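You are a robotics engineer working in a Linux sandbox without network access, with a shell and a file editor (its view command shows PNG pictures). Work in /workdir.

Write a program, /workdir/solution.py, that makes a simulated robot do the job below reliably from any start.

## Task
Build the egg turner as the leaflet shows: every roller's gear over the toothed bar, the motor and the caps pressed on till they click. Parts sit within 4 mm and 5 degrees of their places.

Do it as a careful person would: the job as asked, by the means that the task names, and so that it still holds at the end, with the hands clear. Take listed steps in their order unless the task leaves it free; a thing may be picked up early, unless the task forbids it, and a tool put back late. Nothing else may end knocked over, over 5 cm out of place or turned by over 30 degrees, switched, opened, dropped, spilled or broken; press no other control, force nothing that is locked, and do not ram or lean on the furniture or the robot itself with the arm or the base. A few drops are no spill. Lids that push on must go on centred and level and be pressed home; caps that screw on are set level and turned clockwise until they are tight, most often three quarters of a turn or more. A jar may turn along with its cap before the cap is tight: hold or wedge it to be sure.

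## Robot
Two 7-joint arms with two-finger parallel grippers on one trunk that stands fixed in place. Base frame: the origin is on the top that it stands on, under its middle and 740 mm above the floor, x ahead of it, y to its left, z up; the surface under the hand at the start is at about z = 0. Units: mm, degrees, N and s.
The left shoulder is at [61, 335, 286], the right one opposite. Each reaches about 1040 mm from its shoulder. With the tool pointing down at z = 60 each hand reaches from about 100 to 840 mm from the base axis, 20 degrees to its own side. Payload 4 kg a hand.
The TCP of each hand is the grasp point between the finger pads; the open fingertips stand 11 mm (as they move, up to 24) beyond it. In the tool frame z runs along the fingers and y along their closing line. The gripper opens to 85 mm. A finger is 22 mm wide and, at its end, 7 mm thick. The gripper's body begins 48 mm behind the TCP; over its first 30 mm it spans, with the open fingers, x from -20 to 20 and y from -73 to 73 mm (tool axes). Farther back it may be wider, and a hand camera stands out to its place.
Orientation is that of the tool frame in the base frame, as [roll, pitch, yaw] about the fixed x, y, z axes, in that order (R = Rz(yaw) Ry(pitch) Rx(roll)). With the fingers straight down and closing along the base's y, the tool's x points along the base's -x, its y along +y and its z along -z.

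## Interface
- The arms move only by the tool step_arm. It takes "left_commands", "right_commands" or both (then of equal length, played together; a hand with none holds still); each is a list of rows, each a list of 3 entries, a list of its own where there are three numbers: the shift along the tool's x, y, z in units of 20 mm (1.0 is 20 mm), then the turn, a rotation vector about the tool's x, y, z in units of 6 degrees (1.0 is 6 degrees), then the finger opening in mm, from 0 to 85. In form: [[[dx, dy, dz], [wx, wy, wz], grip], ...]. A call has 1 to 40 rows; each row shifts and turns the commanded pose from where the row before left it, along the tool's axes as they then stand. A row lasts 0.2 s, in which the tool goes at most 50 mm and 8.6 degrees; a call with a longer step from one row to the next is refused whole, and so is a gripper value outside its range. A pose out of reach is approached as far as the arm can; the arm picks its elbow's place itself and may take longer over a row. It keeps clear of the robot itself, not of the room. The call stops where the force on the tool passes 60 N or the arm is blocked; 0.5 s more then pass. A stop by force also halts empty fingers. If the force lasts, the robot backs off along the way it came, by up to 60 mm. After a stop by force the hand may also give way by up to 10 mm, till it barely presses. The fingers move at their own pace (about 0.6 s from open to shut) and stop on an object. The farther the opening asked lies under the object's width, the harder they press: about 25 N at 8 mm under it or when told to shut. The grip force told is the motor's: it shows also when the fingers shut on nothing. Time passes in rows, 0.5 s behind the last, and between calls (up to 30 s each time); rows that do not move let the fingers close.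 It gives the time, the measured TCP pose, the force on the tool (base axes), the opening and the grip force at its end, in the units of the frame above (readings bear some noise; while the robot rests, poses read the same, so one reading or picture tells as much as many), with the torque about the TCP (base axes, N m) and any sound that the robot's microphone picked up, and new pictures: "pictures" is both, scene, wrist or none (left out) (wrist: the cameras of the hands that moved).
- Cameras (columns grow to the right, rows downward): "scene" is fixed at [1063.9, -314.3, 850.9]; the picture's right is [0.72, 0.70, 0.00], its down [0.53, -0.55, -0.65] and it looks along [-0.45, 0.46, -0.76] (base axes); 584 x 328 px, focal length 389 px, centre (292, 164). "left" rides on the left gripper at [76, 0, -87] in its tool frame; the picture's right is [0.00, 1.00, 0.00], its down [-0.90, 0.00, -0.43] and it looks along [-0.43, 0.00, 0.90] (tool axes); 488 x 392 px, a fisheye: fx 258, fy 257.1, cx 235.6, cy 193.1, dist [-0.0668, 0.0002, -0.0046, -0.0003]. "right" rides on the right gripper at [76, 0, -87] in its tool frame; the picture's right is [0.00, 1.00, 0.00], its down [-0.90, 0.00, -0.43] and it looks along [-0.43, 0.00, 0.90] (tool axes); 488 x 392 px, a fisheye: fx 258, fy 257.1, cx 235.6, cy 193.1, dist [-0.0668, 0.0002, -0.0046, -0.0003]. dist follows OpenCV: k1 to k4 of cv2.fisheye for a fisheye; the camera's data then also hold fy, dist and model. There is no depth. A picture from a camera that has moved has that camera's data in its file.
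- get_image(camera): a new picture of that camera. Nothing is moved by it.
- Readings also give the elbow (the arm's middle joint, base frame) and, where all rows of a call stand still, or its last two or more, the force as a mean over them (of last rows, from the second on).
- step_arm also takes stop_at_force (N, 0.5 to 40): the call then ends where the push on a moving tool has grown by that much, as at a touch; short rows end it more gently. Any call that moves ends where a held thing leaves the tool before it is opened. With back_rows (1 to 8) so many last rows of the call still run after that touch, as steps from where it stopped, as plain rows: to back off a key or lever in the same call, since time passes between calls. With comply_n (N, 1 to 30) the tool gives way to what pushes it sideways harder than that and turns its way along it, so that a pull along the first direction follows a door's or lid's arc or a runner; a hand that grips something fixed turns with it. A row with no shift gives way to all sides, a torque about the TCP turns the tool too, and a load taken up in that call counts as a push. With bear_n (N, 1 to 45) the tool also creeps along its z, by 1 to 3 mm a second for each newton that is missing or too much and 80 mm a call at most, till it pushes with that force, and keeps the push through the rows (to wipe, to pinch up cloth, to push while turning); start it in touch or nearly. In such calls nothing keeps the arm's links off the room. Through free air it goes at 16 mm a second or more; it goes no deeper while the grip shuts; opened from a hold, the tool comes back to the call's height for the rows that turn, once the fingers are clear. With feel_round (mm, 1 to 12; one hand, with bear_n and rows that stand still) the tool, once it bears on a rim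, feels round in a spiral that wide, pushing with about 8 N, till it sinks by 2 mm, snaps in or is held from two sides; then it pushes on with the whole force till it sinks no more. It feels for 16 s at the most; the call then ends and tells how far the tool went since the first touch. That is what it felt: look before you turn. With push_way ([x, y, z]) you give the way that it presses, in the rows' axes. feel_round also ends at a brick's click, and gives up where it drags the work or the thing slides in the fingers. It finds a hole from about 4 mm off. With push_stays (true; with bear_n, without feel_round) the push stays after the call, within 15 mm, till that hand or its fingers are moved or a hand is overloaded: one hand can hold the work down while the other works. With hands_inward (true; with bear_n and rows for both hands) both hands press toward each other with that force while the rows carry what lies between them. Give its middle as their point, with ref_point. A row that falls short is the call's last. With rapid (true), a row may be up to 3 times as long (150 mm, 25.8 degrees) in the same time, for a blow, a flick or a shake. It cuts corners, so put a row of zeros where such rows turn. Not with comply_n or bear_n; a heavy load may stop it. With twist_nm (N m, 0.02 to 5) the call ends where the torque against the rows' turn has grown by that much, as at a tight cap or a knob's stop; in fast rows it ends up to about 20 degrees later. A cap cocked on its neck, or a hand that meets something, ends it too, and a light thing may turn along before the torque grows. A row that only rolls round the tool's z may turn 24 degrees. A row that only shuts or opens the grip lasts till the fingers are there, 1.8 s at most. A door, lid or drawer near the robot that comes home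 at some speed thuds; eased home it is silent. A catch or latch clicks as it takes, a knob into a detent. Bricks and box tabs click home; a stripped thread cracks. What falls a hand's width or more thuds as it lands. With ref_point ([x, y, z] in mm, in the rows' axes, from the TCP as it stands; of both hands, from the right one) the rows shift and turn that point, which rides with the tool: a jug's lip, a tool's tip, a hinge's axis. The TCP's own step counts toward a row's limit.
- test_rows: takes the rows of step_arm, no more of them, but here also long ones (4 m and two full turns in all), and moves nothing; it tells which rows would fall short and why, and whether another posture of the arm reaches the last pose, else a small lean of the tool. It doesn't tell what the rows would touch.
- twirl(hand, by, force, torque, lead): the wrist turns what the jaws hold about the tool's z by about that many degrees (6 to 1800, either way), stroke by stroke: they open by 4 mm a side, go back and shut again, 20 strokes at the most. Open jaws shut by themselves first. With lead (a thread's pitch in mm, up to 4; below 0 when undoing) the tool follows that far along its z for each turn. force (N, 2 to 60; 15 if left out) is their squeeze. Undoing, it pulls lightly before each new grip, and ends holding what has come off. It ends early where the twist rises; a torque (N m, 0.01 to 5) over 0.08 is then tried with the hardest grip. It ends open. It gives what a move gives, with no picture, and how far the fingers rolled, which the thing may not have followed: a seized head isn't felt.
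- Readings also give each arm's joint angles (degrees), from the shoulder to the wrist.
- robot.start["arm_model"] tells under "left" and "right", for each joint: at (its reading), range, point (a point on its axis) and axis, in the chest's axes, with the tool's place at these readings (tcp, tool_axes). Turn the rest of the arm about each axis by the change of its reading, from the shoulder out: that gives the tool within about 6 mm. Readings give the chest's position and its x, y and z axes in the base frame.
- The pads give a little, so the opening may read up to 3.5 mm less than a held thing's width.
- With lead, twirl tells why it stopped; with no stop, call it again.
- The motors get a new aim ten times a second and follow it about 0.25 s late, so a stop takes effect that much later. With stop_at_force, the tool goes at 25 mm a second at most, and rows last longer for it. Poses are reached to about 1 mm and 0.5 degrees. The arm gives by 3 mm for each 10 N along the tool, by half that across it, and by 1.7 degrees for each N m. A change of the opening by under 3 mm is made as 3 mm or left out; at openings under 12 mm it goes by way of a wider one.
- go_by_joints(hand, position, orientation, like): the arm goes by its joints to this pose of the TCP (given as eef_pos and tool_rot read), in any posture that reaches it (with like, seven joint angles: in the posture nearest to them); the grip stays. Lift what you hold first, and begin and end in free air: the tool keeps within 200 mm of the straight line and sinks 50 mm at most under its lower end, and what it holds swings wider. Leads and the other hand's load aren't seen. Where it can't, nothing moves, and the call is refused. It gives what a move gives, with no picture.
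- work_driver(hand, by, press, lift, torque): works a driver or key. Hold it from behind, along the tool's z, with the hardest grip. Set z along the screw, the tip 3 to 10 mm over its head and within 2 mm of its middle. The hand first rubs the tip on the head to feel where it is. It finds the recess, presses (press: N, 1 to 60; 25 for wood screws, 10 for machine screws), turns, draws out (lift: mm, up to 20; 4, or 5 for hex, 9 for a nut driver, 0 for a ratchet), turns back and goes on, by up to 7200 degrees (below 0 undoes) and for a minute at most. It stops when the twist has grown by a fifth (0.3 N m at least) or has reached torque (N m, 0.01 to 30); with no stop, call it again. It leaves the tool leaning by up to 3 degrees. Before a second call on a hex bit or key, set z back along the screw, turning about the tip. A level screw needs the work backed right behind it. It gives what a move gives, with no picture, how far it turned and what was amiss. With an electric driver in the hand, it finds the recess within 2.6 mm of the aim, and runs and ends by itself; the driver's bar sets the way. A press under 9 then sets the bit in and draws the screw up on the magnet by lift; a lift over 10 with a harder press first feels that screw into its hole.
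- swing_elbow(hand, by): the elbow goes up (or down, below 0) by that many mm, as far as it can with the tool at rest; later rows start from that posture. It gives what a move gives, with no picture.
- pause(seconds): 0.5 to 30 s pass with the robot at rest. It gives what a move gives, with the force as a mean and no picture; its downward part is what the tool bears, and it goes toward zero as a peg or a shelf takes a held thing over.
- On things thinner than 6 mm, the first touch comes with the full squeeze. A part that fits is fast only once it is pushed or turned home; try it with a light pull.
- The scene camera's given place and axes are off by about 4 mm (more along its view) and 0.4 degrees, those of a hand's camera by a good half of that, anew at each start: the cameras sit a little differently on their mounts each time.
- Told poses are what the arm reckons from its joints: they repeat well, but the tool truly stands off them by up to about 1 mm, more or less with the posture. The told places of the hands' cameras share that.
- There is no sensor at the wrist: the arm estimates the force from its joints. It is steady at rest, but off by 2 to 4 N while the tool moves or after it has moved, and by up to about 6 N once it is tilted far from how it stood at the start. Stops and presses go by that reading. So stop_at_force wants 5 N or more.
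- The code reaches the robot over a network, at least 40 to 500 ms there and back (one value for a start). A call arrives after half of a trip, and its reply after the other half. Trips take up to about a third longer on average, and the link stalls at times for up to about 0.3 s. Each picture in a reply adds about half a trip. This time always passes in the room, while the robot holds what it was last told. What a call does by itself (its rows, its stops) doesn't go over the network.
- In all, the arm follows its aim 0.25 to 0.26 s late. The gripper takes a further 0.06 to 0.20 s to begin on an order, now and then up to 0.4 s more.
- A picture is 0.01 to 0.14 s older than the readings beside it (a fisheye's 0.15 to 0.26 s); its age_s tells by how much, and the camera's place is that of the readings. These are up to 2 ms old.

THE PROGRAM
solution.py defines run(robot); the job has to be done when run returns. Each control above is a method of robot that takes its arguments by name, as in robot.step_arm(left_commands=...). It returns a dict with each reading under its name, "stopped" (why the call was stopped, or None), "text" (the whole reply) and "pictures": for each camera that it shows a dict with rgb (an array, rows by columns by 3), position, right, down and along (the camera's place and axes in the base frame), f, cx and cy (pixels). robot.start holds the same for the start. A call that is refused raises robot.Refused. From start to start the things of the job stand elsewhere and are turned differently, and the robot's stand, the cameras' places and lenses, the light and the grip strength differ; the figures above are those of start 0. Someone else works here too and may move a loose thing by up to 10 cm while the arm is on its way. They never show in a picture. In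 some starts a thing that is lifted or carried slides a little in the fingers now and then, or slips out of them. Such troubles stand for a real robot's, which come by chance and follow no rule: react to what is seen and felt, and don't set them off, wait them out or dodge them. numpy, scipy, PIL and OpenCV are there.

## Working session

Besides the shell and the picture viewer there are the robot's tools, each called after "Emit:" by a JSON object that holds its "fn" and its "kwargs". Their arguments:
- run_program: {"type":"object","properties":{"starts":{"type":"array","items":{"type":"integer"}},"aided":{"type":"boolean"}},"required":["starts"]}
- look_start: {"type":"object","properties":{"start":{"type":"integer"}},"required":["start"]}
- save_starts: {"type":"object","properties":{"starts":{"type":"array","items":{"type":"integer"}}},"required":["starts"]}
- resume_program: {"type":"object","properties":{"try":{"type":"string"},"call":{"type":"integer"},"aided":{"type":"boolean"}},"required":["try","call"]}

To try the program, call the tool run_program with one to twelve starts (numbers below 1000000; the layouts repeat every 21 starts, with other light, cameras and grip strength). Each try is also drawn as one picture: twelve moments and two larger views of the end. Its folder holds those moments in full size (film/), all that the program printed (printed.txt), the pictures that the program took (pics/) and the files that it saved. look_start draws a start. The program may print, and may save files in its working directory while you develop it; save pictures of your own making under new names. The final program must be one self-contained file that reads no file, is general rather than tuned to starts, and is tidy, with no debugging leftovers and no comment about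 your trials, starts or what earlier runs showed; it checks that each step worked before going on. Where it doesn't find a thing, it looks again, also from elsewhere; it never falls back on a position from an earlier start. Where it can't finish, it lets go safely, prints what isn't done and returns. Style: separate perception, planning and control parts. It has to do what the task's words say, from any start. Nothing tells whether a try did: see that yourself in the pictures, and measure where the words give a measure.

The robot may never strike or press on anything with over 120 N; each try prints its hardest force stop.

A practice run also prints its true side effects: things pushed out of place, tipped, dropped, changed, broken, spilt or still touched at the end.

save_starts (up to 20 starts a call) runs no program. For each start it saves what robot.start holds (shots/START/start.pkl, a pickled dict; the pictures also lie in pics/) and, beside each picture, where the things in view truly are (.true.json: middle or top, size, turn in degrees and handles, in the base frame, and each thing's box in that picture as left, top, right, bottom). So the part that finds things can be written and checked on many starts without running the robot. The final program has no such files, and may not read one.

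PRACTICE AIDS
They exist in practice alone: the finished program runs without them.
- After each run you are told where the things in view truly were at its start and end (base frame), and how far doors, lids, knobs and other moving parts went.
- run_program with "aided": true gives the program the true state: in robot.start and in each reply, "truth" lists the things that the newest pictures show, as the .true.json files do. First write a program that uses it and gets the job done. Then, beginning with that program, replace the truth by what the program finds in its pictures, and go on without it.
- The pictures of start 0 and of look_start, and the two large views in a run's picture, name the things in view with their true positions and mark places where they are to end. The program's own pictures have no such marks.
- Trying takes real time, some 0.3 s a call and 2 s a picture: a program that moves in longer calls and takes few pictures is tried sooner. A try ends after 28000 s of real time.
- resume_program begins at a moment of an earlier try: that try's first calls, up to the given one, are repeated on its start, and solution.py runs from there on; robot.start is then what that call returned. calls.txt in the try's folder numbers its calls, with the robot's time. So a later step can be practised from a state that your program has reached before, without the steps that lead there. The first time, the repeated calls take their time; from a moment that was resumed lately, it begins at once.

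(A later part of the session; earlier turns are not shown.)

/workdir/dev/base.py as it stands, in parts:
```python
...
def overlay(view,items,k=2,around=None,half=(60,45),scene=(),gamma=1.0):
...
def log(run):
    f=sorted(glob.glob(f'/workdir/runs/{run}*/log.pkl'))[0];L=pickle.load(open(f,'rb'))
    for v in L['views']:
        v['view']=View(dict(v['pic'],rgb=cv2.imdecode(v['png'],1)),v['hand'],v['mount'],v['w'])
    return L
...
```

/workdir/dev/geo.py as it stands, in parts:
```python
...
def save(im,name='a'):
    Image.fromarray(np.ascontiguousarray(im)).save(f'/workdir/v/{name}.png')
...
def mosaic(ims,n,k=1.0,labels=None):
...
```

Emit:
{"fn": "run_program", "kwargs": {"starts": [100,101,102,103,104,105,106,107,108,109,110,111]}}

```text
start 100: the program ran to its end; ended at 725 s after 280 calls; force stops 0; side effects: none; picture: runs/014_start100/film.png
truly, at the start (base frame, mm): toothed bar middle [630.0, 330.0, 41.0], turned -180.0 degrees; egg roller middle [761.0, -185.0, 26.0], turned -180.0 degrees; egg roller middle [709.0, -185.0, 26.0], turned -180.0 degrees; egg roller middle [657.0, -185.0, 26.0], turned -180.0 degrees; egg roller middle [605.0, -185.0, 26.0], turned -180.0 degrees; egg roller middle [553.0, -185.0, 26.0], turned -180.0 degrees; egg roller middle [501.0, -185.0, 26.0], turned -180.0 degrees; keeper strip middle [630.0, 380.0, 23.0], turned -180.0 degrees; lane divider middle [630.0, 482.0, 24.0], turned -180.0 degrees; keeper strip middle [630.0, 432.0, 23.0], turned -180.0 degrees; lane divider middle [630.0, 528.0, 24.0], turned -180.0 degrees; drive arm middle [740.0, 250.0, 22.0], turned 90.0 degrees; push cap middle [774.0, 18.0, 17.0], turned 80.0 degrees; push cap middle [738.0, 120.0, 17.0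], turned 45.0 degrees; push cap middle [786.0, 211.0, 17.0], turned 162.0 degrees; push cap middle [786.0, 367.0, 17.0], turned 124.0 degrees
truly, at the end (base frame, mm): toothed bar middle [511.0, 126.0, 35.0], turned 90.0 degrees; egg roller middle [580.0, 10.0, 33.0], turned 89.0 degrees; egg roller middle [580.0, 46.0, 33.0], turned 89.0 degrees; egg roller middle [580.0, 82.0, 33.0], turned 89.0 degrees; egg roller middle [581.0, 118.0, 33.0], turned 89.0 degrees; egg roller middle [581.0, 153.0, 33.0], turned 89.0 degrees; egg roller middle [581.0, 189.0, 33.0], turned 89.0 degrees; keeper strip middle [498.0, 99.0, 47.0], turned 90.0 degrees; lane divider middle [559.0, 100.0, 61.0], turned 90.0 degrees; keeper strip middle [661.0, 99.0, 47.0], turned 89.0 degrees; lane divider middle [609.0, 98.0, 61.0], turned 89.0 degrees; drive arm middle [547.0, 255.0, 48.0], turned 90.0 degrees; push cap middle [660.0, -18.0, 59.0], turned 109.0 degrees; push cap middle [496.0, -17.0, 59.0], turned 65.0 degrees; push cap middle [498.0, 217.0, 59.0], turned 176.0 degrees; push cap middle [662.0, 216.0, 59.0], turned 123.0 degrees
 t690] pick left lane divider cost 0.0 [631. 528.  24.]
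  held 0.95/1.00/111  [-0.2 -0.  -0.1  0.   0.1 -0. ]
  down lane divider [-0.  -0.8  0.1] [ 0.  -1.5  1.8] False
  gap 1.2 0.99/1.00/111
  check lane divider 0.99/1.00/350 [-0.5 -0.4  0.2] [-0.2 -0.4  0.5]
  review drive arm 0.77/0.91/162 [ 0.3 -0.5  0.3] [ 0.3 -0.3  1. ]
  review lane divider 0.97/0.78/382 [0.3 0.8 0.8] [-0.7  0.8  0.1]
  review lane divider 0.98/0.89/520 [-0.3 -1.9  0.9] [ 0.2 -1.9  0.6]
The egg turner is built.
cpu 65

start 101: the program ran to its end; ended at 682 s after 287 calls; force stops 0; side effects: none; picture: runs/014_start101/film.png
truly, at the start (base frame, mm): toothed bar middle [580.0, 380.0, 41.0], turned -180.0 degrees; egg roller middle [711.0, -135.0, 26.0], turned -180.0 degrees; egg roller middle [659.0, -135.0, 26.0], turned -180.0 degrees; egg roller middle [607.0, -135.0, 26.0], turned -180.0 degrees; egg roller middle [555.0, -135.0, 26.0], turned -180.0 degrees; egg roller middle [503.0, -135.0, 26.0], turned -180.0 degrees; egg roller middle [451.0, -135.0, 26.0], turned -180.0 degrees; keeper strip middle [580.0, 430.0, 23.0], turned -180.0 degrees; lane divider middle [580.0, 532.0, 24.0], turned -180.0 degrees; keeper strip middle [580.0, 482.0, 23.0], turned -180.0 degrees; lane divider middle [580.0, 578.0, 24.0], turned -180.0 degrees; drive arm middle [690.0, 300.0, 22.0], turned 90.0 degrees; push cap middle [612.0, -5.0, 17.0], turned -102.0 degrees; push cap middle [726.0, 158.0, 17.0], turned 26.0 degrees; push cap middle [727.0, 106.0, 17.0], turned -174.0 degrees; push cap middle [732.0, -15.0, 17.0], turned -78.0 degrees
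truly, at the end (base frame, mm): toothed bar middle [463.0, 177.0, 35.0], turned 90.0 degrees; egg roller middle [531.0, 61.0, 33.0], turned 90.0 degrees; egg roller middle [532.0, 97.0, 33.0], turned 90.0 degrees; egg roller middle [532.0, 133.0, 33.0], turned 90.0 degrees; egg roller middle [531.0, 241.0, 33.0], turned 90.0 degrees; egg roller middle [532.0, 205.0, 33.0], turned 90.0 degrees; egg roller middle [531.0, 169.0, 33.0], turned 90.0 degrees; keeper strip middle [448.0, 151.0, 47.0], turned 90.0 degrees; lane divider middle [511.0, 151.0, 61.0], turned 90.0 degrees; keeper strip middle [613.0, 151.0, 47.0], turned 90.0 degrees; lane divider middle [562.0, 150.0, 61.0], turned 90.0 degrees; drive arm middle [498.0, 306.0, 48.0], turned 90.0 degrees; push cap middle [613.0, 267.0, 59.0], turned -41.0 degrees; push cap middle [449.0, 268.0, 59.0], turned 39.0 degrees; push cap middle [449.0, 34.0, 59.0], turned -158.0 degrees; push cap middle [613.0, 33.0, 59.0], turned -48.0 degrees
 t649] pick left lane divider cost 0.0 [580. 578.  24.]
  held 0.99/1.00/106  [ 0.3 -0.  -0.   0.   0.  -0.1]
  down lane divider [ 0.6 -0.6 -0.2] [ 1.2 -1.4  5.6] False
  gap 0.4 0.99/1.00/106
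  check lane divider 0.98/0.86/353 [ 0.5 -0.5  0.7] [ 0.6 -0.5  0.8]
  review drive arm 0.82/0.92/163 [ 0.7 -0.3  0.8] [ 0.7 -0.   1.2]
  review lane divider 0.99/0.83/390 [0.4 1.2 0.8] [-0.4  1.2  0.3]
  review lane divider 0.98/0.96/527 [ 0.8 -0.9  0.7] [ 0.8 -0.9  0.4]
The egg turner is built.
cpu 60

start 102: the program ran to its end; ended at 938 s after 383 calls; force stops 0; side effects: none; picture: runs/014_start102/film.png
truly, at the start (base frame, mm): toothed bar middle [581.0, 380.0, 41.0], turned 180.0 degrees; egg roller middle [710.0, -135.0, 26.0], turned 180.0 degrees; egg roller middle [658.0, -135.0, 26.0], turned 180.0 degrees; egg roller middle [606.0, -135.0, 26.0], turned 180.0 degrees; egg roller middle [554.0, -135.0, 26.0], turned 180.0 degrees; egg roller middle [502.0, -135.0, 26.0], turned 180.0 degrees; egg roller middle [450.0, -135.0, 26.0], turned 180.0 degrees; keeper strip middle [580.0, 430.0, 23.0], turned 180.0 degrees; lane divider middle [580.0, 532.0, 24.0], turned 180.0 degrees; keeper strip middle [580.0, 482.0, 23.0], turned 180.0 degrees; lane divider middle [580.0, 578.0, 24.0], turned 180.0 degrees; drive arm middle [690.0, 300.0, 22.0], turned 90.0 degrees; push cap middle [718.0, 263.0, 17.0], turned 110.0 degrees; push cap middle [656.0, 3.0, 17.0], turned -19.0 degrees; push cap middle [595.0, -10.0, 17.0], turned 136.0 degrees; push cap middle [758.0, 374.0, 8.0], turned 73.0 degrees
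truly, at the end (base frame, mm): toothed bar middle [463.0, 177.0, 35.0], turned 90.0 degrees; egg roller middle [532.0, 61.0, 33.0], turned 90.0 degrees; egg roller middle [531.0, 97.0, 33.0], turned 90.0 degrees; egg roller middle [531.0, 133.0, 33.0], turned 90.0 degrees; egg roller middle [532.0, 241.0, 33.0], turned 90.0 degrees; egg roller middle [531.0, 205.0, 33.0], turned 90.0 degrees; egg roller middle [532.0, 169.0, 33.0], turned 90.0 degrees; keeper strip middle [449.0, 152.0, 47.0], turned 90.0 degrees; lane divider middle [510.0, 151.0, 61.0], turned 90.0 degrees; keeper strip middle [613.0, 150.0, 47.0], turned 90.0 degrees; lane divider middle [561.0, 151.0, 61.0], turned 90.0 degrees; drive arm middle [498.0, 307.0, 48.0], turned 90.0 degrees; push cap middle [613.0, 268.0, 59.0], turned 157.0 degrees; push cap middle [449.0, 268.0, 59.0], turned 11.0 degrees; push cap middle [613.0, 34.0, 59.0], turned 59.0 degrees; push cap middle [449.0, 34.0, 59.0], turned 92.0 degrees
60 t904] pick left lane divider cost 0.0 [581. 578.  23.]
  held 0.99/1.00/105  [-0.4 -0.  -0.1  0.   0.1 -0.1]
  down lane divider [-0.4  0.  -0.4] [2.  0.8 3. ] False
  gap 0.0 1.00/1.00/105
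  check lane divider 0.97/0.85/349 [-0.4 -0.2 -0.4] [-0.7 -0.2  0.4]
  review drive arm 0.89/0.92/184 [ 0.3  0.3 -0. ] [0.3 0.4 0.6]
  review lane divider 0.96/0.77/512 [-0.6 -0.  -1. ] [-0.6 -0.  -0.3]
  review lane divider 0.99/1.00/394 [-0.1 -0.1 -0.9] [-0.4 -0.1 -0.2]
The egg turner is built.
cpu 109

start 103: the program ran to its end; ended at 941 s after 327 calls; force stops 0; side effects: none; picture: runs/014_start103/film.png
truly, at the start (base frame, mm): toothed bar middle [581.0, 380.0, 41.0], turned 180.0 degrees; egg roller middle [710.0, -135.0, 26.0], turned 180.0 degrees; egg roller middle [658.0, -135.0, 26.0], turned 180.0 degrees; egg roller middle [606.0, -135.0, 26.0], turned 180.0 degrees; egg roller middle [554.0, -135.0, 26.0], turned 180.0 degrees; egg roller middle [502.0, -135.0, 26.0], turned 180.0 degrees; egg roller middle [450.0, -135.0, 26.0], turned 180.0 degrees; keeper strip middle [580.0, 430.0, 23.0], turned 180.0 degrees; lane divider middle [580.0, 532.0, 24.0], turned 180.0 degrees; keeper strip middle [580.0, 482.0, 23.0], turned 180.0 degrees; lane divider middle [580.0, 578.0, 24.0], turned 180.0 degrees; drive arm middle [690.0, 300.0, 22.0], turned 90.0 degrees; push cap middle [668.0, -22.0, 17.0], turned -180.0 degrees; push cap middle [681.0, 213.0, 17.0], turned -34.0 degrees; push cap middle [684.0, 261.0, 17.0], turned 138.0 degrees; push cap middle [727.0, 237.0, 17.0], turned 80.0 degrees
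truly, at the end (base frame, mm): toothed bar middle [463.0, 177.0, 35.0], turned 90.0 degrees; egg roller middle [533.0, 60.0, 33.0], turned 90.0 degrees; egg roller middle [532.0, 96.0, 33.0], turned 90.0 degrees; egg roller middle [532.0, 132.0, 33.0], turned 90.0 degrees; egg roller middle [531.0, 240.0, 33.0], turned 90.0 degrees; egg roller middle [533.0, 204.0, 33.0], turned 90.0 degrees; egg roller middle [533.0, 168.0, 33.0], turned -90.0 degrees; keeper strip middle [449.0, 150.0, 47.0], turned 90.0 degrees; lane divider middle [511.0, 150.0, 61.0], turned 90.0 degrees; keeper strip middle [613.0, 150.0, 47.0], turned 90.0 degrees; lane divider middle [561.0, 149.0, 61.0], turned 90.0 degrees; drive arm middle [498.0, 305.0, 48.0], turned 90.0 degrees; push cap middle [613.0, 33.0, 59.0], turned -120.0 degrees; push cap middle [613.0, 267.0, 59.0], turned -22.0 degrees; push cap middle [449.0, 267.0, 59.0], turned 157.0 degrees; push cap middle [449.0, 33.0, 59.0], turned 96.0 degrees
held 0.92/1.00/96  [ 0.1 -0.  -0.   0.   0.1 -0. ]
  down lane divider [ 0.6 -0.5  1.1] [0.8 1.9 4.3] False
  gap 1.7 0.99/1.00/96
  check lane divider 0.92/1.00/352 [ 0.5 -1.1 -0.7] [-0.4 -1.1  1.2]
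  review drive arm 0.46/0.50/183 [0.9 0.1 0.5] [0.9 0.2 1.1]
  check drive arm 0.56/0.75/295 [ 1.1 -0.6  0.3] [ 1.1 -0.6  0.4]
  review lane divider 0.76/0.58/509 [ 0.3 -0.  -1. ] [-0.6 -0.   1.6]
  review lane divider 0.99/0.94/387 [ 1.2 -1.1 -1.2] [ 0.4 -1.1 -0.6]
The egg turner is built.
cpu 72

start 104: the program ran to its end; ended at 692 s after 282 calls; force stops 0; side effects: none; picture: runs/014_start104/film.png
truly, at the start (base frame, mm): toothed bar middle [581.0, 380.0, 41.0], turned 180.0 degrees; egg roller middle [710.0, -135.0, 26.0], turned 180.0 degrees; egg roller middle [658.0, -135.0, 26.0], turned 180.0 degrees; egg roller middle [606.0, -135.0, 26.0], turned 180.0 degrees; egg roller middle [554.0, -135.0, 26.0], turned 180.0 degrees; egg roller middle [502.0, -135.0, 26.0], turned 180.0 degrees; egg roller middle [450.0, -135.0, 26.0], turned 180.0 degrees; keeper strip middle [580.0, 430.0, 23.0], turned 180.0 degrees; lane divider middle [580.0, 532.0, 24.0], turned 180.0 degrees; keeper strip middle [580.0, 482.0, 23.0], turned 180.0 degrees; lane divider middle [580.0, 578.0, 24.0], turned 180.0 degrees; drive arm middle [690.0, 300.0, 22.0], turned 90.0 degrees; push cap middle [734.0, 105.0, 17.0], turned -3.0 degrees; push cap middle [725.0, -24.0, 17.0], turned -23.0 degrees; push cap middle [683.0, 43.0, 17.0], turned 104.0 degrees; push cap middle [715.0, 169.0, 17.0], turned -55.0 degrees
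truly, at the end (base frame, mm): toothed bar middle [463.0, 176.0, 35.0], turned 90.0 degrees; egg roller middle [532.0, 61.0, 33.0], turned 90.0 degrees; egg roller middle [532.0, 97.0, 33.0], turned 90.0 degrees; egg roller middle [532.0, 133.0, 33.0], turned 90.0 degrees; egg roller middle [532.0, 241.0, 33.0], turned 90.0 degrees; egg roller middle [532.0, 205.0, 33.0], turned 90.0 degrees; egg roller middle [532.0, 168.0, 33.0], turned 90.0 degrees; keeper strip middle [448.0, 151.0, 47.0], turned 90.0 degrees; lane divider middle [511.0, 150.0, 61.0], turned 90.0 degrees; keeper strip middle [613.0, 151.0, 47.0], turned 90.0 degrees; lane divider middle [561.0, 150.0, 61.0], turned 90.0 degrees; drive arm middle [498.0, 305.0, 48.0], turned 91.0 degrees; push cap middle [449.0, 33.0, 59.0], turned 13.0 degrees; push cap middle [613.0, 33.0, 59.0], turned 35.0 degrees; push cap middle [613.0, 267.0, 59.0], turned 112.0 degrees; push cap middle [449.0, 267.0, 59.0], turned -36.0 degrees
117 t657] pick left lane divider cost 0.0 [581. 577.  24.]
  held 0.96/1.00/105  [-0.   0.  -0.1  0.   0.1 -0. ]
  down lane divider [ 0.  -0.2  0.2] [-0.6 -2.   3.7] False
  gap 0.5 1.00/1.00/104
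  check lane divider 0.98/0.82/352 [-0.2 -0.5 -0.3] [-0.6 -0.5  0.9]
  review drive arm 0.58/0.71/181 [0.4 0.1 0.1] [0.4 0.2 0.1]
  review lane divider 0.97/1.00/516 [ 0.3 -1.1 -0.7] [ 0.4 -1.1  0.3]
  review lane divider 0.99/1.00/394 [ 0.  -0.4 -0.8] [ 0.3 -0.4 -0.9]
The egg turner is built.
cpu 56

start 105: the program ran to its end; ended at 872 s after 365 calls; force stops 0; side effects: none; picture: runs/014_start105/film.png
truly, at the start (base frame, mm): toothed bar middle [581.0, 380.0, 41.0], turned 180.0 degrees; egg roller middle [710.0, -135.0, 26.0], turned 180.0 degrees; egg roller middle [658.0, -135.0, 26.0], turned 180.0 degrees; egg roller middle [606.0, -135.0, 26.0], turned 180.0 degrees; egg roller middle [554.0, -135.0, 26.0], turned 180.0 degrees; egg roller middle [502.0, -135.0, 26.0], turned 180.0 degrees; egg roller middle [450.0, -135.0, 26.0], turned 180.0 degrees; keeper strip middle [580.0, 430.0, 23.0], turned 180.0 degrees; lane divider middle [580.0, 532.0, 24.0], turned 180.0 degrees; keeper strip middle [580.0, 482.0, 23.0], turned 180.0 degrees; lane divider middle [580.0, 578.0, 24.0], turned 180.0 degrees; drive arm middle [690.0, 300.0, 22.0], turned 90.0 degrees; push cap middle [662.0, -22.0, 17.0], turned -104.0 degrees; push cap middle [609.0, -22.0, 17.0], turned 85.0 degrees; push cap middle [757.0, 59.0, 8.0], turned 86.0 degrees; push cap middle [758.0, 156.0, 8.0], turned -93.0 degrees
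truly, at the end (base frame, mm): toothed bar middle [464.0, 179.0, 35.0], turned 90.0 degrees; egg roller middle [532.0, 61.0, 33.0], turned 90.0 degrees; egg roller middle [532.0, 97.0, 33.0], turned 90.0 degrees; egg roller middle [531.0, 133.0, 33.0], turned 90.0 degrees; egg roller middle [533.0, 241.0, 33.0], turned 90.0 degrees; egg roller middle [532.0, 205.0, 33.0], turned 90.0 degrees; egg roller middle [532.0, 169.0, 33.0], turned 90.0 degrees; keeper strip middle [450.0, 152.0, 47.0], turned 90.0 degrees; lane divider middle [561.0, 151.0, 61.0], turned 90.0 degrees; keeper strip middle [614.0, 150.0, 47.0], turned 90.0 degrees; lane divider middle [511.0, 151.0, 61.0], turned 90.0 degrees; drive arm middle [499.0, 307.0, 48.0], turned 88.0 degrees; push cap middle [614.0, 268.0, 59.0], turned -59.0 degrees; push cap middle [450.0, 268.0, 59.0], turned 127.0 degrees; push cap middle [613.0, 34.0, 59.0], turned -78.0 degrees; push cap middle [449.0, 34.0, 59.0], turned -157.0 degrees
143 t838] pick left lane divider cost 0.0 [581. 532.  24.]
  held 0.92/1.00/106  [-0.7  0.  -0.1 -0.   0.2  0. ]
  down lane divider [-0.1  0.2  0.1] [ 0.1 -0.5  3.1] False
  gap 0.5 0.99/1.00/106
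  check lane divider 0.96/0.84/356 [-0.8  0.4  0.4] [-1.1  0.4  1.4]
  review drive arm 0.78/0.92/184 [ 0.8 -0.1  0.3] [0.8 0.  0.7]
  review lane divider 0.96/0.78/525 [0.6 0.4 0.1] [-0.3  0.4  0. ]
  review lane divider 0.99/1.00/392 [-0.6  0.4  0.1] [-0.1  0.4 -0.6]
The egg turner is built.
cpu 68

start 106: the program ran to its end; ended at 686 s after 280 calls; force stops 0; side effects: none; picture: runs/014_start106/film.png
truly, at the start (base frame, mm): toothed bar middle [580.0, 380.0, 41.0], turned -180.0 degrees; egg roller middle [711.0, -135.0, 26.0], turned -180.0 degrees; egg roller middle [659.0, -135.0, 26.0], turned -180.0 degrees; egg roller middle [607.0, -135.0, 26.0], turned -180.0 degrees; egg roller middle [555.0, -135.0, 26.0], turned -180.0 degrees; egg roller middle [503.0, -135.0, 26.0], turned -180.0 degrees; egg roller middle [451.0, -135.0, 26.0], turned -180.0 degrees; keeper strip middle [580.0, 430.0, 23.0], turned -180.0 degrees; lane divider middle [580.0, 532.0, 24.0], turned -180.0 degrees; keeper strip middle [580.0, 482.0, 23.0], turned -180.0 degrees; lane divider middle [580.0, 578.0, 24.0], turned -180.0 degrees; drive arm middle [690.0, 300.0, 22.0], turned 90.0 degrees; push cap middle [680.0, 162.0, 17.0], turned 51.0 degrees; push cap middle [739.0, 201.0, 17.0], turned -2.0 degrees; push cap middle [750.0, 105.0, 8.0], turned -166.0 degrees; push cap middle [649.0, -18.0, 17.0], turned -27.0 degrees
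truly, at the end (base frame, mm): toothed bar middle [463.0, 176.0, 35.0], turned 90.0 degrees; egg roller middle [532.0, 60.0, 33.0], turned 90.0 degrees; egg roller middle [532.0, 97.0, 33.0], turned 90.0 degrees; egg roller middle [532.0, 133.0, 33.0], turned 90.0 degrees; egg roller middle [531.0, 240.0, 33.0], turned 90.0 degrees; egg roller middle [531.0, 204.0, 33.0], turned 90.0 degrees; egg roller middle [532.0, 169.0, 33.0], turned 90.0 degrees; keeper strip middle [449.0, 151.0, 47.0], turned 90.0 degrees; lane divider middle [510.0, 150.0, 61.0], turned 90.0 degrees; keeper strip middle [613.0, 150.0, 47.0], turned 90.0 degrees; lane divider middle [561.0, 150.0, 61.0], turned 90.0 degrees; drive arm middle [498.0, 305.0, 48.0], turned 90.0 degrees; push cap middle [613.0, 267.0, 59.0], turned 66.0 degrees; push cap middle [449.0, 33.0, 59.0], turned 14.0 degrees; push cap middle [613.0, 33.0, 59.0], turned -165.0 degrees; push cap middle [449.0, 267.0, 59.0], turned 3.0 degrees
 t651] pick left lane divider cost 0.0 [580. 578.  24.]
  held 0.97/1.00/107  [-0.2  0.  -0.1 -0.   0.1  0. ]
  down lane divider [ 0.6 -0.1  0.9] [0.2 1.1 3.3] False
  gap 1.1 0.99/1.00/107
  check lane divider 0.98/0.86/350 [ 0.6 -0.3 -0.5] [-0.4 -0.3  0.9]
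  review drive arm 0.80/0.87/178 [ 0.5 -0.6  0.3] [ 0.5 -0.4  1. ]
  review lane divider 0.98/0.83/512 [-0.  -0.5 -0. ] [-0.7 -0.5  0.3]
  review lane divider 1.00/1.00/393 [ 0.6 -0.2 -0.1] [ 0.2 -0.2 -0.4]
The egg turner is built.
cpu 59

start 107: the program ran to its end; ended at 807 s after 311 calls; force stops 0; side effects: none; picture: runs/014_start107/film.png
truly, at the start (base frame, mm): toothed bar middle [581.0, 380.0, 41.0], turned 180.0 degrees; egg roller middle [710.0, -135.0, 26.0], turned 180.0 degrees; egg roller middle [658.0, -135.0, 26.0], turned 180.0 degrees; egg roller middle [606.0, -135.0, 26.0], turned 180.0 degrees; egg roller middle [554.0, -135.0, 26.0], turned 180.0 degrees; egg roller middle [502.0, -135.0, 26.0], turned 180.0 degrees; egg roller middle [450.0, -135.0, 26.0], turned 180.0 degrees; keeper strip middle [580.0, 430.0, 23.0], turned 180.0 degrees; lane divider middle [580.0, 532.0, 24.0], turned 180.0 degrees; keeper strip middle [580.0, 482.0, 23.0], turned 180.0 degrees; lane divider middle [580.0, 578.0, 24.0], turned 180.0 degrees; drive arm middle [690.0, 300.0, 22.0], turned 90.0 degrees; push cap middle [749.0, 200.0, 8.0], turned -49.0 degrees; push cap middle [736.0, 70.0, 17.0], turned 76.0 degrees; push cap middle [716.0, 156.0, 17.0], turned 92.0 degrees; push cap middle [767.0, 3.0, 8.0], turned -91.0 degrees
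truly, at the end (base frame, mm): toothed bar middle [463.0, 176.0, 35.0], turned 90.0 degrees; egg roller middle [532.0, 60.0, 33.0], turned 90.0 degrees; egg roller middle [532.0, 96.0, 33.0], turned 90.0 degrees; egg roller middle [531.0, 133.0, 33.0], turned 90.0 degrees; egg roller middle [532.0, 241.0, 33.0], turned 90.0 degrees; egg roller middle [532.0, 204.0, 33.0], turned 90.0 degrees; egg roller middle [532.0, 168.0, 33.0], turned 90.0 degrees; keeper strip middle [449.0, 150.0, 47.0], turned 90.0 degrees; lane divider middle [511.0, 150.0, 61.0], turned 90.0 degrees; keeper strip middle [614.0, 150.0, 47.0], turned 90.0 degrees; lane divider middle [561.0, 151.0, 61.0], turned 90.0 degrees; drive arm middle [498.0, 305.0, 48.0], turned 90.0 degrees; push cap middle [449.0, 33.0, 59.0], turned -50.0 degrees; push cap middle [613.0, 267.0, 59.0], turned 91.0 degrees; push cap middle [449.0, 267.0, 59.0], turned 79.0 degrees; push cap middle [613.0, 33.0, 59.0], turned 155.0 degrees
130 t770] pick left lane divider cost 0.0 [580. 578.  21.]
  held 1.00/1.00/108  [ 0.  -0.1 -0.   0.   0.1 -0.1]
  down lane divider [-0.1  0.3  0.6] [ 0.3 -1.   3. ] False
  gap 0.7 1.00/1.00/109
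  check lane divider 0.98/0.82/352 [0.4 0.2 0.7] [-0.8  0.2  1. ]
  review drive arm 0.87/0.95/174 [ 1.  -0.2  0.5] [ 1.  -0.3  0.5]
  review lane divider 0.99/0.91/515 [-0.1 -0.1  0.3] [ 0.5 -0.1  0.6]
  review lane divider 1.00/1.00/392 [0.3 0.4 0.7] [-0.8  0.4  0.3]
The egg turner is built.
cpu 66

start 108: the program ran to its end; ended at 833 s after 331 calls; force stops 0; side effects: none; picture: runs/014_start108/film.png
truly, at the start (base frame, mm): toothed bar middle [630.0, 330.0, 41.0], turned -180.0 degrees; egg roller middle [761.0, -185.0, 26.0], turned -180.0 degrees; egg roller middle [709.0, -185.0, 26.0], turned -180.0 degrees; egg roller middle [657.0, -185.0, 26.0], turned -180.0 degrees; egg roller middle [605.0, -185.0, 26.0], turned -180.0 degrees; egg roller middle [553.0, -185.0, 26.0], turned -180.0 degrees; egg roller middle [501.0, -185.0, 26.0], turned -180.0 degrees; keeper strip middle [630.0, 380.0, 23.0], turned -180.0 degrees; lane divider middle [630.0, 482.0, 24.0], turned -180.0 degrees; keeper strip middle [630.0, 432.0, 23.0], turned -180.0 degrees; lane divider middle [630.0, 528.0, 24.0], turned -180.0 degrees; drive arm middle [740.0, 250.0, 22.0], turned 90.0 degrees; push cap middle [765.0, -63.0, 17.0], turned -17.0 degrees; push cap middle [780.0, 156.0, 17.0], turned 160.0 degrees; push cap middle [723.0, -20.0, 17.0], turned -63.0 degrees; push cap middle [759.0, 292.0, 17.0], turned -75.0 degrees
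truly, at the end (base frame, mm): toothed bar middle [513.0, 128.0, 35.0], turned 90.0 degrees; egg roller middle [582.0, 11.0, 33.0], turned 90.0 degrees; egg roller middle [582.0, 47.0, 33.0], turned 90.0 degrees; egg roller middle [581.0, 83.0, 33.0], turned 90.0 degrees; egg roller middle [582.0, 119.0, 33.0], turned 90.0 degrees; egg roller middle [582.0, 154.0, 33.0], turned 90.0 degrees; egg roller middle [582.0, 190.0, 33.0], turned 90.0 degrees; keeper strip middle [500.0, 100.0, 47.0], turned 90.0 degrees; lane divider middle [561.0, 100.0, 61.0], turned 90.0 degrees; keeper strip middle [664.0, 99.0, 47.0], turned 90.0 degrees; lane divider middle [612.0, 100.0, 61.0], turned 90.0 degrees; drive arm middle [547.0, 256.0, 48.0], turned 89.0 degrees; push cap middle [663.0, -17.0, 59.0], turned -32.0 degrees; push cap middle [499.0, 217.0, 59.0], turned 172.0 degrees; push cap middle [663.0, 217.0, 59.0], turned -32.0 degrees; push cap middle [499.0, -17.0, 59.0], turned -66.0 degrees
 t798] pick left lane divider cost 0.0 [630. 528.  23.]
  held 1.00/1.00/105  [-0.1 -0.1 -0.1  0.   0.1 -0. ]
  down lane divider [ 0.6 -0.1 -0.2] [-1.3  3.3 -0.6] False
  gap 0.1 1.00/1.00/105
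  check lane divider 0.99/1.00/351 [ 0.5 -0.4 -0.1] [ 0.6 -0.4  1. ]
  review drive arm 0.90/0.97/184 [ 0.5 -0.1  0.5] [0.5 0.1 1.4]
  review lane divider 0.97/0.86/519 [ 0.1 -0.6  0.3] [ 0.3 -0.6  0.8]
  review lane divider 0.98/0.86/397 [ 0.4 -0.4  0.4] [ 0.8 -0.4  0.1]
The egg turner is built.
cpu 70

start 109: the program ran to its end; ended at 734 s after 292 calls; force stops 0; side effects: none; picture: runs/014_start109/film.png
truly, at the start (base frame, mm): toothed bar middle [580.0, 380.0, 41.0], turned -180.0 degrees; egg roller middle [711.0, -135.0, 26.0], turned -180.0 degrees; egg roller middle [659.0, -135.0, 26.0], turned -180.0 degrees; egg roller middle [607.0, -135.0, 26.0], turned -180.0 degrees; egg roller middle [555.0, -135.0, 26.0], turned -180.0 degrees; egg roller middle [503.0, -135.0, 26.0], turned -180.0 degrees; egg roller middle [451.0, -135.0, 26.0], turned -180.0 degrees; keeper strip middle [580.0, 430.0, 23.0], turned -180.0 degrees; lane divider middle [580.0, 532.0, 24.0], turned -180.0 degrees; keeper strip middle [580.0, 482.0, 23.0], turned -180.0 degrees; lane divider middle [580.0, 578.0, 24.0], turned -180.0 degrees; drive arm middle [690.0, 300.0, 22.0], turned 90.0 degrees; push cap middle [666.0, 14.0, 17.0], turned -134.0 degrees; push cap middle [580.0, -10.0, 17.0], turned -108.0 degrees; push cap middle [718.0, 89.0, 17.0], turned 20.0 degrees; push cap middle [726.0, 159.0, 17.0], turned -168.0 degrees
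truly, at the end (base frame, mm): toothed bar middle [463.0, 177.0, 35.0], turned 90.0 degrees; egg roller middle [532.0, 60.0, 33.0], turned 90.0 degrees; egg roller middle [533.0, 97.0, 33.0], turned 90.0 degrees; egg roller middle [532.0, 133.0, 33.0], turned 90.0 degrees; egg roller middle [531.0, 240.0, 33.0], turned 90.0 degrees; egg roller middle [531.0, 204.0, 33.0], turned 90.0 degrees; egg roller middle [532.0, 168.0, 33.0], turned 90.0 degrees; keeper strip middle [450.0, 150.0, 47.0], turned 90.0 degrees; lane divider middle [511.0, 150.0, 61.0], turned 90.0 degrees; keeper strip middle [613.0, 150.0, 47.0], turned 90.0 degrees; lane divider middle [562.0, 150.0, 61.0], turned 90.0 degrees; drive arm middle [497.0, 305.0, 48.0], turned 90.0 degrees; push cap middle [449.0, 267.0, 59.0], turned -105.0 degrees; push cap middle [613.0, 267.0, 59.0], turned -62.0 degrees; push cap middle [613.0, 33.0, 59.0], turned 34.0 degrees; push cap middle [449.0, 33.0, 59.0], turned -154.0 degrees
99] pick left lane divider cost 0.0 [579. 579.  24.]
  held 0.97/1.00/102  [ 0.3  0.  -0.  -0.   0.  -0. ]
  down lane divider [ 0.4 -0.3  0.9] [-2.9 -0.2  2.9] False
  gap 0.9 0.99/1.00/102
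  check lane divider 0.99/0.96/352 [ 0.7 -0.5 -1. ] [ 0.6 -0.5  0.6]
  review drive arm 0.83/0.97/165 [-0.1 -0.1  0.6] [-0.1  0.2  1. ]
  review lane divider 1.00/1.00/386 [-0.6 -0.5 -0.2] [ 0.2 -0.5  0.6]
  review lane divider 0.99/0.96/524 [ 0.5 -1.7 -0.4] [ 0.6 -1.7  1. ]
The egg turner is built.
cpu 59

start 110: the program ran to its end; ended at 693 s after 279 calls; force stops 0; side effects: none; picture: runs/014_start110/film.png
truly, at the start (base frame, mm): toothed bar middle [581.0, 330.0, 41.0], turned 180.0 degrees; egg roller middle [710.0, -185.0, 26.0], turned 180.0 degrees; egg roller middle [658.0, -185.0, 26.0], turned 180.0 degrees; egg roller middle [606.0, -185.0, 26.0], turned 180.0 degrees; egg roller middle [554.0, -185.0, 26.0], turned 180.0 degrees; egg roller middle [502.0, -185.0, 26.0], turned 180.0 degrees; egg roller middle [450.0, -185.0, 26.0], turned 180.0 degrees; keeper strip middle [580.0, 380.0, 23.0], turned 180.0 degrees; lane divider middle [580.0, 482.0, 24.0], turned 180.0 degrees; keeper strip middle [580.0, 432.0, 23.0], turned 180.0 degrees; lane divider middle [580.0, 528.0, 24.0], turned 180.0 degrees; drive arm middle [690.0, 250.0, 22.0], turned 90.0 degrees; push cap middle [749.0, -309.0, 8.0], turned 149.0 degrees; push cap middle [719.0, 18.0, 17.0], turned -53.0 degrees; push cap middle [659.0, -58.0, 17.0], turned 169.0 degrees; push cap middle [723.0, -26.0, 17.0], turned -96.0 degrees
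truly, at the end (base frame, mm): toothed bar middle [463.0, 126.0, 35.0], turned 90.0 degrees; egg roller middle [533.0, 11.0, 33.0], turned 90.0 degrees; egg roller middle [532.0, 47.0, 33.0], turned 90.0 degrees; egg roller middle [532.0, 83.0, 33.0], turned 90.0 degrees; egg roller middle [532.0, 118.0, 33.0], turned 90.0 degrees; egg roller middle [532.0, 190.0, 33.0], turned 90.0 degrees; egg roller middle [532.0, 155.0, 33.0], turned 90.0 degrees; keeper strip middle [450.0, 100.0, 47.0], turned 90.0 degrees; lane divider middle [512.0, 100.0, 61.0], turned 90.0 degrees; keeper strip middle [613.0, 100.0, 47.0], turned 90.0 degrees; lane divider middle [561.0, 101.0, 61.0], turned 90.0 degrees; drive arm middle [497.0, 255.0, 48.0], turned 90.0 degrees; push cap middle [450.0, -17.0, 59.0], turned 178.0 degrees; push cap middle [613.0, 218.0, 59.0], turned -25.0 degrees; push cap middle [449.0, 217.0, 59.0], turned -161.0 degrees; push cap middle [614.0, -16.0, 59.0], turned -126.0 degrees
57] pick left lane divider cost 0.0 [580. 528.  24.]
  held 0.97/1.00/116  [ 0.  -0.  -0.1  0.   0.1 -0. ]
  down lane divider [ 0.1 -0.1 -0.2] [ 3.1 -1.6  1.3] False
  gap 0.5 0.99/1.00/115
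  check lane divider 0.97/0.80/355 [ 0.3  0.3 -0.2] [-0.9  0.3  0.3]
  review drive arm 0.83/0.95/181 [ 0.3 -0.2  0.2] [ 0.3 -0.1  0.9]
  review lane divider 0.96/0.81/516 [ 0.6 -0.4 -0.9] [ 0.2 -0.4 -0.5]
  review lane divider 0.98/0.94/392 [ 0.5 -0.2 -1.1] [ 0.4 -0.2 -1.5]
The egg turner is built.
cpu 55

start 111: the program ran to its end; ended at 628 s after 126 calls; force stops 0; side effects: none; picture: runs/014_start111/film.png
truly, at the start (base frame, mm): toothed bar middle [581.0, 380.0, 41.0], turned 180.0 degrees; egg roller middle [710.0, -135.0, 26.0], turned 180.0 degrees; egg roller middle [658.0, -135.0, 26.0], turned 180.0 degrees; egg roller middle [606.0, -135.0, 26.0], turned 180.0 degrees; egg roller middle [554.0, -135.0, 26.0], turned 180.0 degrees; egg roller middle [502.0, -135.0, 26.0], turned 180.0 degrees; egg roller middle [450.0, -135.0, 26.0], turned 180.0 degrees; keeper strip middle [580.0, 430.0, 23.0], turned 180.0 degrees; lane divider middle [580.0, 532.0, 24.0], turned 180.0 degrees; keeper strip middle [580.0, 482.0, 23.0], turned 180.0 degrees; lane divider middle [580.0, 578.0, 24.0], turned 180.0 degrees; drive arm middle [690.0, 300.0, 22.0], turned 90.0 degrees; push cap middle [682.0, 48.0, 17.0], turned 35.0 degrees; push cap middle [619.0, -22.0, 17.0], turned -114.0 degrees; push cap middle [719.0, 50.0, 17.0], turned 53.0 degrees; push cap middle [739.0, 86.0, 17.0], turned 126.0 degrees
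truly, at the end (base frame, mm): toothed bar middle [462.0, 178.0, 35.0], turned 90.0 degrees; egg roller middle [710.0, -135.0, 26.0], turned 180.0 degrees; egg roller middle [658.0, -135.0, 26.0], turned 180.0 degrees; egg roller middle [606.0, -135.0, 26.0], turned 180.0 degrees; egg roller middle [554.0, -135.0, 26.0], turned 180.0 degrees; egg roller middle [502.0, -135.0, 26.0], turned 180.0 degrees; egg roller middle [450.0, -135.0, 26.0], turned 180.0 degrees; keeper strip middle [580.0, 430.0, 23.0], turned 180.0 degrees; lane divider middle [580.0, 532.0, 24.0], turned 180.0 degrees; keeper strip middle [580.0, 482.0, 23.0], turned 180.0 degrees; lane divider middle [580.0, 578.0, 24.0], turned 180.0 degrees; drive arm middle [690.0, 300.0, 22.0], turned 90.0 degrees; push cap middle [682.0, 48.0, 17.0], turned 35.0 degrees; push cap middle [619.0, -22.0, 17.0], turned -114.0 degrees; push cap middle [719.0, 50.0, 17.0], turned 53.0 degrees; push cap middle [739.0, 86.0, 17.0], turned 126.0 degrees
ble: a toothed bar isn't where it was.
[c95 v56 t472] recover 
[c97 v56 t476] survey 
Trouble: the board isn't in sight.
[c102 v60 t492] recover 
[c104 v60 t497] survey 
Trouble: a toothed bar isn't where it was.
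[c112 v67 t551] recover 
[c114 v67 t556] survey 
Trouble: a toothed bar isn't where it was.
[c123 v74 t619] recover 
Not done, as a step has failed too often. Still to be fitted: 1 x toothed bar, 6 x roller, 2 x keeper strip, 4 x cap, 1 x motor, 1 x drive arm, 2 x lane divider
cpu 273
```

```bash
cd /workdir; head -20 runs/014_start111/printed.txt | cut -c1-200; echo; grep -n "Trouble\|SLID\|doubt" runs/014_start10*/printed.txt runs/014_start110/printed.txt | cut -c15-200; sed -n 1,45p runs/014_start103/printed.txt | cut -c1-150
```

```text
[c19 v14 t112] pick left toothed bar cost 0.0 [582. 380.  20.]
  held 0.81/0.51/125  [ 0.1  0.1 -0.1  0.   0.1  0. ]
  down toothed bar [ 0.8 -0.4  5.1] [ 0.6  1.4 -0.8] True
Trouble: the toothed bar didn't go down into its place.
[c27 v16 t133] recover 
  held 0.80/0.49/125  [ 0.2  0.  -0.1 -0.   0.2  0. ]
  down toothed bar [-0.2  0.8  0.3] [ 1.7 -0.6 -0.7] False
  gap 0.3 0.50/0.50/24
  check toothed bar 0.23/0.38/151 [ 0.5  0.5 -0.1] [-0.8  0.5  1.2]
Trouble: a toothed bar doesn't sit in its place.
[c37 v20 t156] recover 
Trouble: a toothed bar isn't where it was.
[c42 v23 t169] recover 
[c44 v23 t174] survey 
Trouble: no toothed bar is in sight.
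[c49 v27 t188] recover 
[c51 v27 t215] survey 
Trouble: a toothed bar isn't where it was.
[c59 v34 t265] recover 
[c61 v34 t270] survey 

100/printed.txt:12:  held 1.00/1.00/99 SLID [-0.1 -0.1 -2.7  0.  -2.7 -0. ]
100/printed.txt:18:  held 0.99/1.00/98 SLID [ 0.4 -0.2 -4.9  0.  -1.   0.1]
101/printed.txt:20:Trouble: the roller didn't go down into its place.
102/printed.txt:26:Trouble: a roller doesn't sit in its place.
102/printed.txt:29:  held 0.77/0.94/99 SLID [ 0.3  0.  -2.5  0.  -1.3 -0. ]
102/printed.txt:47:  frame in doubt 0.66/0.75/996
102/printed.txt:49:Trouble: a roller doesn't sit in its place.
102/printed.txt:80:  frame in doubt 0.46/0.56/397
102/printed.txt:83:Trouble: a cap isn't where it was.
102/printed.txt:99:Trouble: the left arm didn't arrive: stopped in row 4 (left hand): the held thing left the tool; the commanded pose is now the measured one.
102/printed.txt:109:Trouble: the drive arm didn't go down into its place.
102/printed.txt:113:Trouble: the drive arm didn't go down into its place.
103/printed.txt:2:Trouble: the left arm didn't arrive: stopped in row 4 (left hand): the held thing left the tool; the commanded pose is now the measured one.
103/printed.txt:9:  held 0.98/0.94/99 SLID [ 0.3 -0.  -1.7  0.  -1.5 -0.1]
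103/printed.txt:20:Trouble: the left arm didn't arrive: stopped in row 8 (left hand): the held thing left the tool; the commanded pose is now the measured one.
103/printed.txt:23:  held 0.89/0.94/99 SLID [ 0.4 -0.1 -2.   0.  -2.2 -0. ]
103/printed.txt:51:Trouble: the left arm didn't arrive: stopped in row 4 (left hand): the held thing left the tool; the commanded pose is now the measured one.
103/printed.txt:75:  frame in doubt 0.57/0.64/72
103/printed.txt:80:  frame in doubt 0.83/0.29/379
105/printed.txt:4:Trouble: the toothed bar didn't go down into its place.
105/printed.txt:48:Trouble: the left arm didn't arrive: stopped in row 5 (left hand): the held thing left the tool; the commanded pose is now the measured one.
105/printed.txt:87:Trouble: the left arm didn't arrive: stopped in row 3 (left hand): the held thing left the tool; the commanded pose is now the measured one.
107/printed.txt:37:Trouble: a roller doesn't sit in its place.
108/printed.txt:4:Trouble: the toothed bar didn't go down into its place.
108/printed.txt:11:  held 0.97/1.00/96 SLID [-0.1 -0.1 -6.5  0.   0.6  0.1]
108/printed.txt:14:Trouble: the roller didn't go down into its place.
108/printed.txt:16:  held 0.91/0.84/95 SLID [ 1.   0.  -1.   0.   8.6 -0. ]
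108/printed.txt:19:Trouble: the roller didn't go down into its place.
108/printed.txt:21:  held 0.83/0.53/93 SLID [ 3.6  0.  -2.2  0.   9.7 -0. ]
108/printed.txt:24:Trouble: the roller didn't go down into its place.
109/printed.txt:27:Trouble: the right arm didn't arrive: stopped in row 3 (right hand): the held thing left the tool; the commanded pose is now the measured one.
109/printed.txt:30:  held 1.00/1.00/99 SLID [ 0.5 -0.  -3.8 -0.  -0.8 -0. ]
[c19 v14 t114] pick left toothed bar cost 0.0 [581. 379.  19.]
Trouble: the left arm didn't arrive: stopped in row 4 (left hand): the held thing left the tool; the commanded pose is now the measured one.
[c25 v15 t126] recover 
[c31 v17 t138] pick left toothed bar cost 0.0 [573. 381.  19.]
  held 0.93/0.85/123  [-0.5  0.  -0.3  0.   0.3 -0. ]
  down toothed bar [ 0.2 -0.   3.8] [ 0.3 -0.6 -2.7] True
  check toothed bar 0.72/0.94/194 [ 0.7  0.9 -1.8] [ 0.3  0.9 -0.4]
[c45 v23 t184] pick left roller cost 0.0 [ 554. -136.   26.]
  held 0.98/0.94/99 SLID [ 0.3 -0.  -1.7  0.  -1.5 -0.1]
  held 0.92/1.00/99  [ 0.   0.  -0.  -0.  -0.2 -0. ]
  down roller [-0.7 -0.2 -1.7] [ 0.2 -0.3  1.4] True
  gap -0.5 0.88/0.83/99
  check roller 0.87/1.00/233 [-0.4 -0.7  0.2] [-0.4 -0.4  1.8]
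[c61 v31 t231] pick left roller cost 0.0 [ 502. -136.   27.]
  held 0.86/0.89/100  [ 0.7 -0.  -0.4 -0.   0.1 -0. ]
  down roller [ 0.8 -0.2  0.3] [1.2 0.3 3.9] False
  gap 0.4 0.99/1.00/96
  check roller 0.82/1.00/236 [ 1.4 -0.1  0.7] [ 1.5 -0.2  1.5]
[c76 v38 t271] pick left roller cost 1.0 [ 450. -136.   26.]
Trouble: the left arm didn't arrive: stopped in row 8 (left hand): the held thing left the tool; the commanded pose is now the measured one.
[c82 v39 t284] recover 
[c90 v43 t303] pick left roller cost 0.0 [571. -97.  36.]
  held 0.89/0.94/99 SLID [ 0.4 -0.1 -2.   0.  -2.2 -0. ]
  held 0.90/0.94/99  [ 0.  -0.  -0.1 -0.  -0.1 -0. ]
  down roller [ 0.6 -0.1 -1.2] [ 0.2 -0.8  1.1] True
  gap 0.1 0.99/1.00/93
  check roller 0.80/0.96/235 [0.8 0.4 0.2] [ 0.8 -0.2  1.3]
[c107 v51 t352] pick right roller cost 0.0 [ 607. -135.   25.]
  held 0.87/0.89/98  [ 0.5 -0.   0.  -0.  -0.3 -0. ]
  down roller [ 0.1 -0.1 -0.5] [-0.4  1.2  2. ] False
  gap -0.4 0.99/0.94/98
  check roller 0.96/0.96/238 [ 0.1 -0.2  0.7] [0.1 0.1 1.3]
[c122 v58 t394] pick right roller cost 0.0 [ 659. -134.   27.]
  held 0.92/0.73/92  [ 0.5 -0.1 -0.2 -0.  -0.  -0. ]
  down roller [0.7 0.7 0.8] [-0.3 -0.3  3.9] False
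  gap 0.8 0.98/0.82/91
  check roller 0.93/1.00/237 [ 0.5  0.4 -0.1] [0.5 0.5 1.2]
[c137 v65 t435] pick right roller cost 0.0 [ 711. -135.   26.]
  held 0.88/0.94/98  [ 0.8 -0.   0.2 -0.  -0.5 -0. ]
  down roller [ 0.6 -0.2 -0.1] [ 0.2 -0.6 -0.6] False
  gap 0.2 0.80/0.93/94
  check roller 0.94/0.73/235 [2.1 0.1 0.5] [2.1 0.2 2. ]
  review roller 0.92/0.96/239 [ 0.3 -1.   2.3] [ 0.3 -0.7  3.5]
  check roller 0.88/0.83/235 [-0.5 -0.9  0.7] [-0.5 -0.5  2.5]
  review roller 0.92/0.85/239 [ 2.3 -0.5  2.5] [2.3 0.1 2.9]
```

View /workdir/runs/014_start103/film.png

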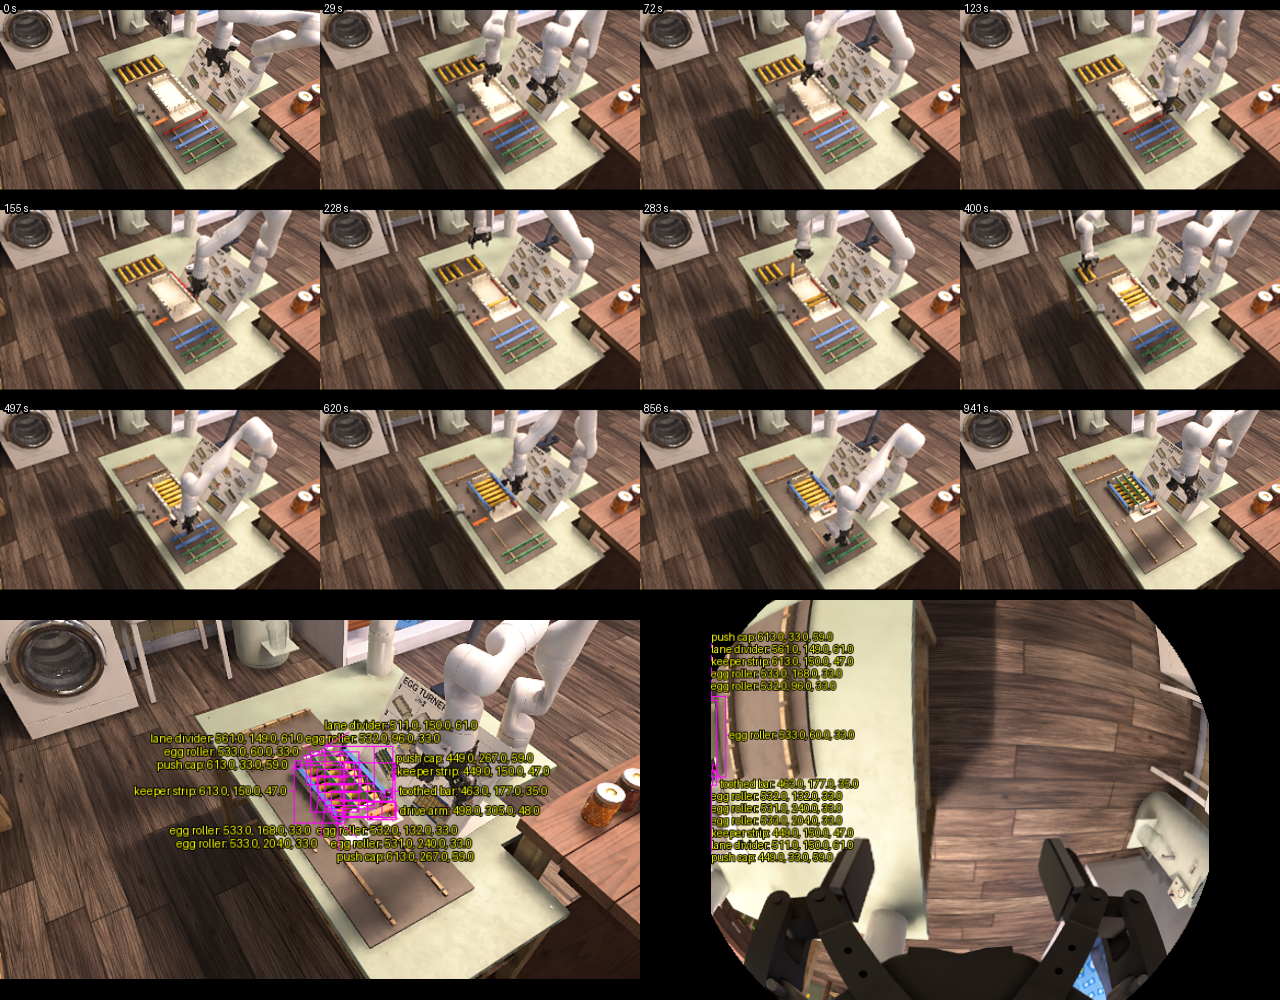

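```bash
cd /workdir; cat > dev/t.py <<'E'
from base import *
L=log('014_start103');M=log('014_start111')
ims=[overlay(L['views'][i]['view'],[],k=1) for i in (41,len(L['views'])-3)]
for i in (15,17,18,19,20,21):
    v=M['views'][i];ims.append(overlay(v['view'],[],k=1))
    print(i,v['who'])
save(mosaic(ims,4))
E
cd dev; python t.py | cut -c1-300
```

```text
15 ['line_up', 'lower', 'insert']
17 ['insert', 'advance', 'persist']
18 ['side_views', 'check', 'finish']
19 ['side_views', 'check', 'finish']
20 ['examine', 'choose', 'advance']
21 ['examine', 'choose', 'advance']
```

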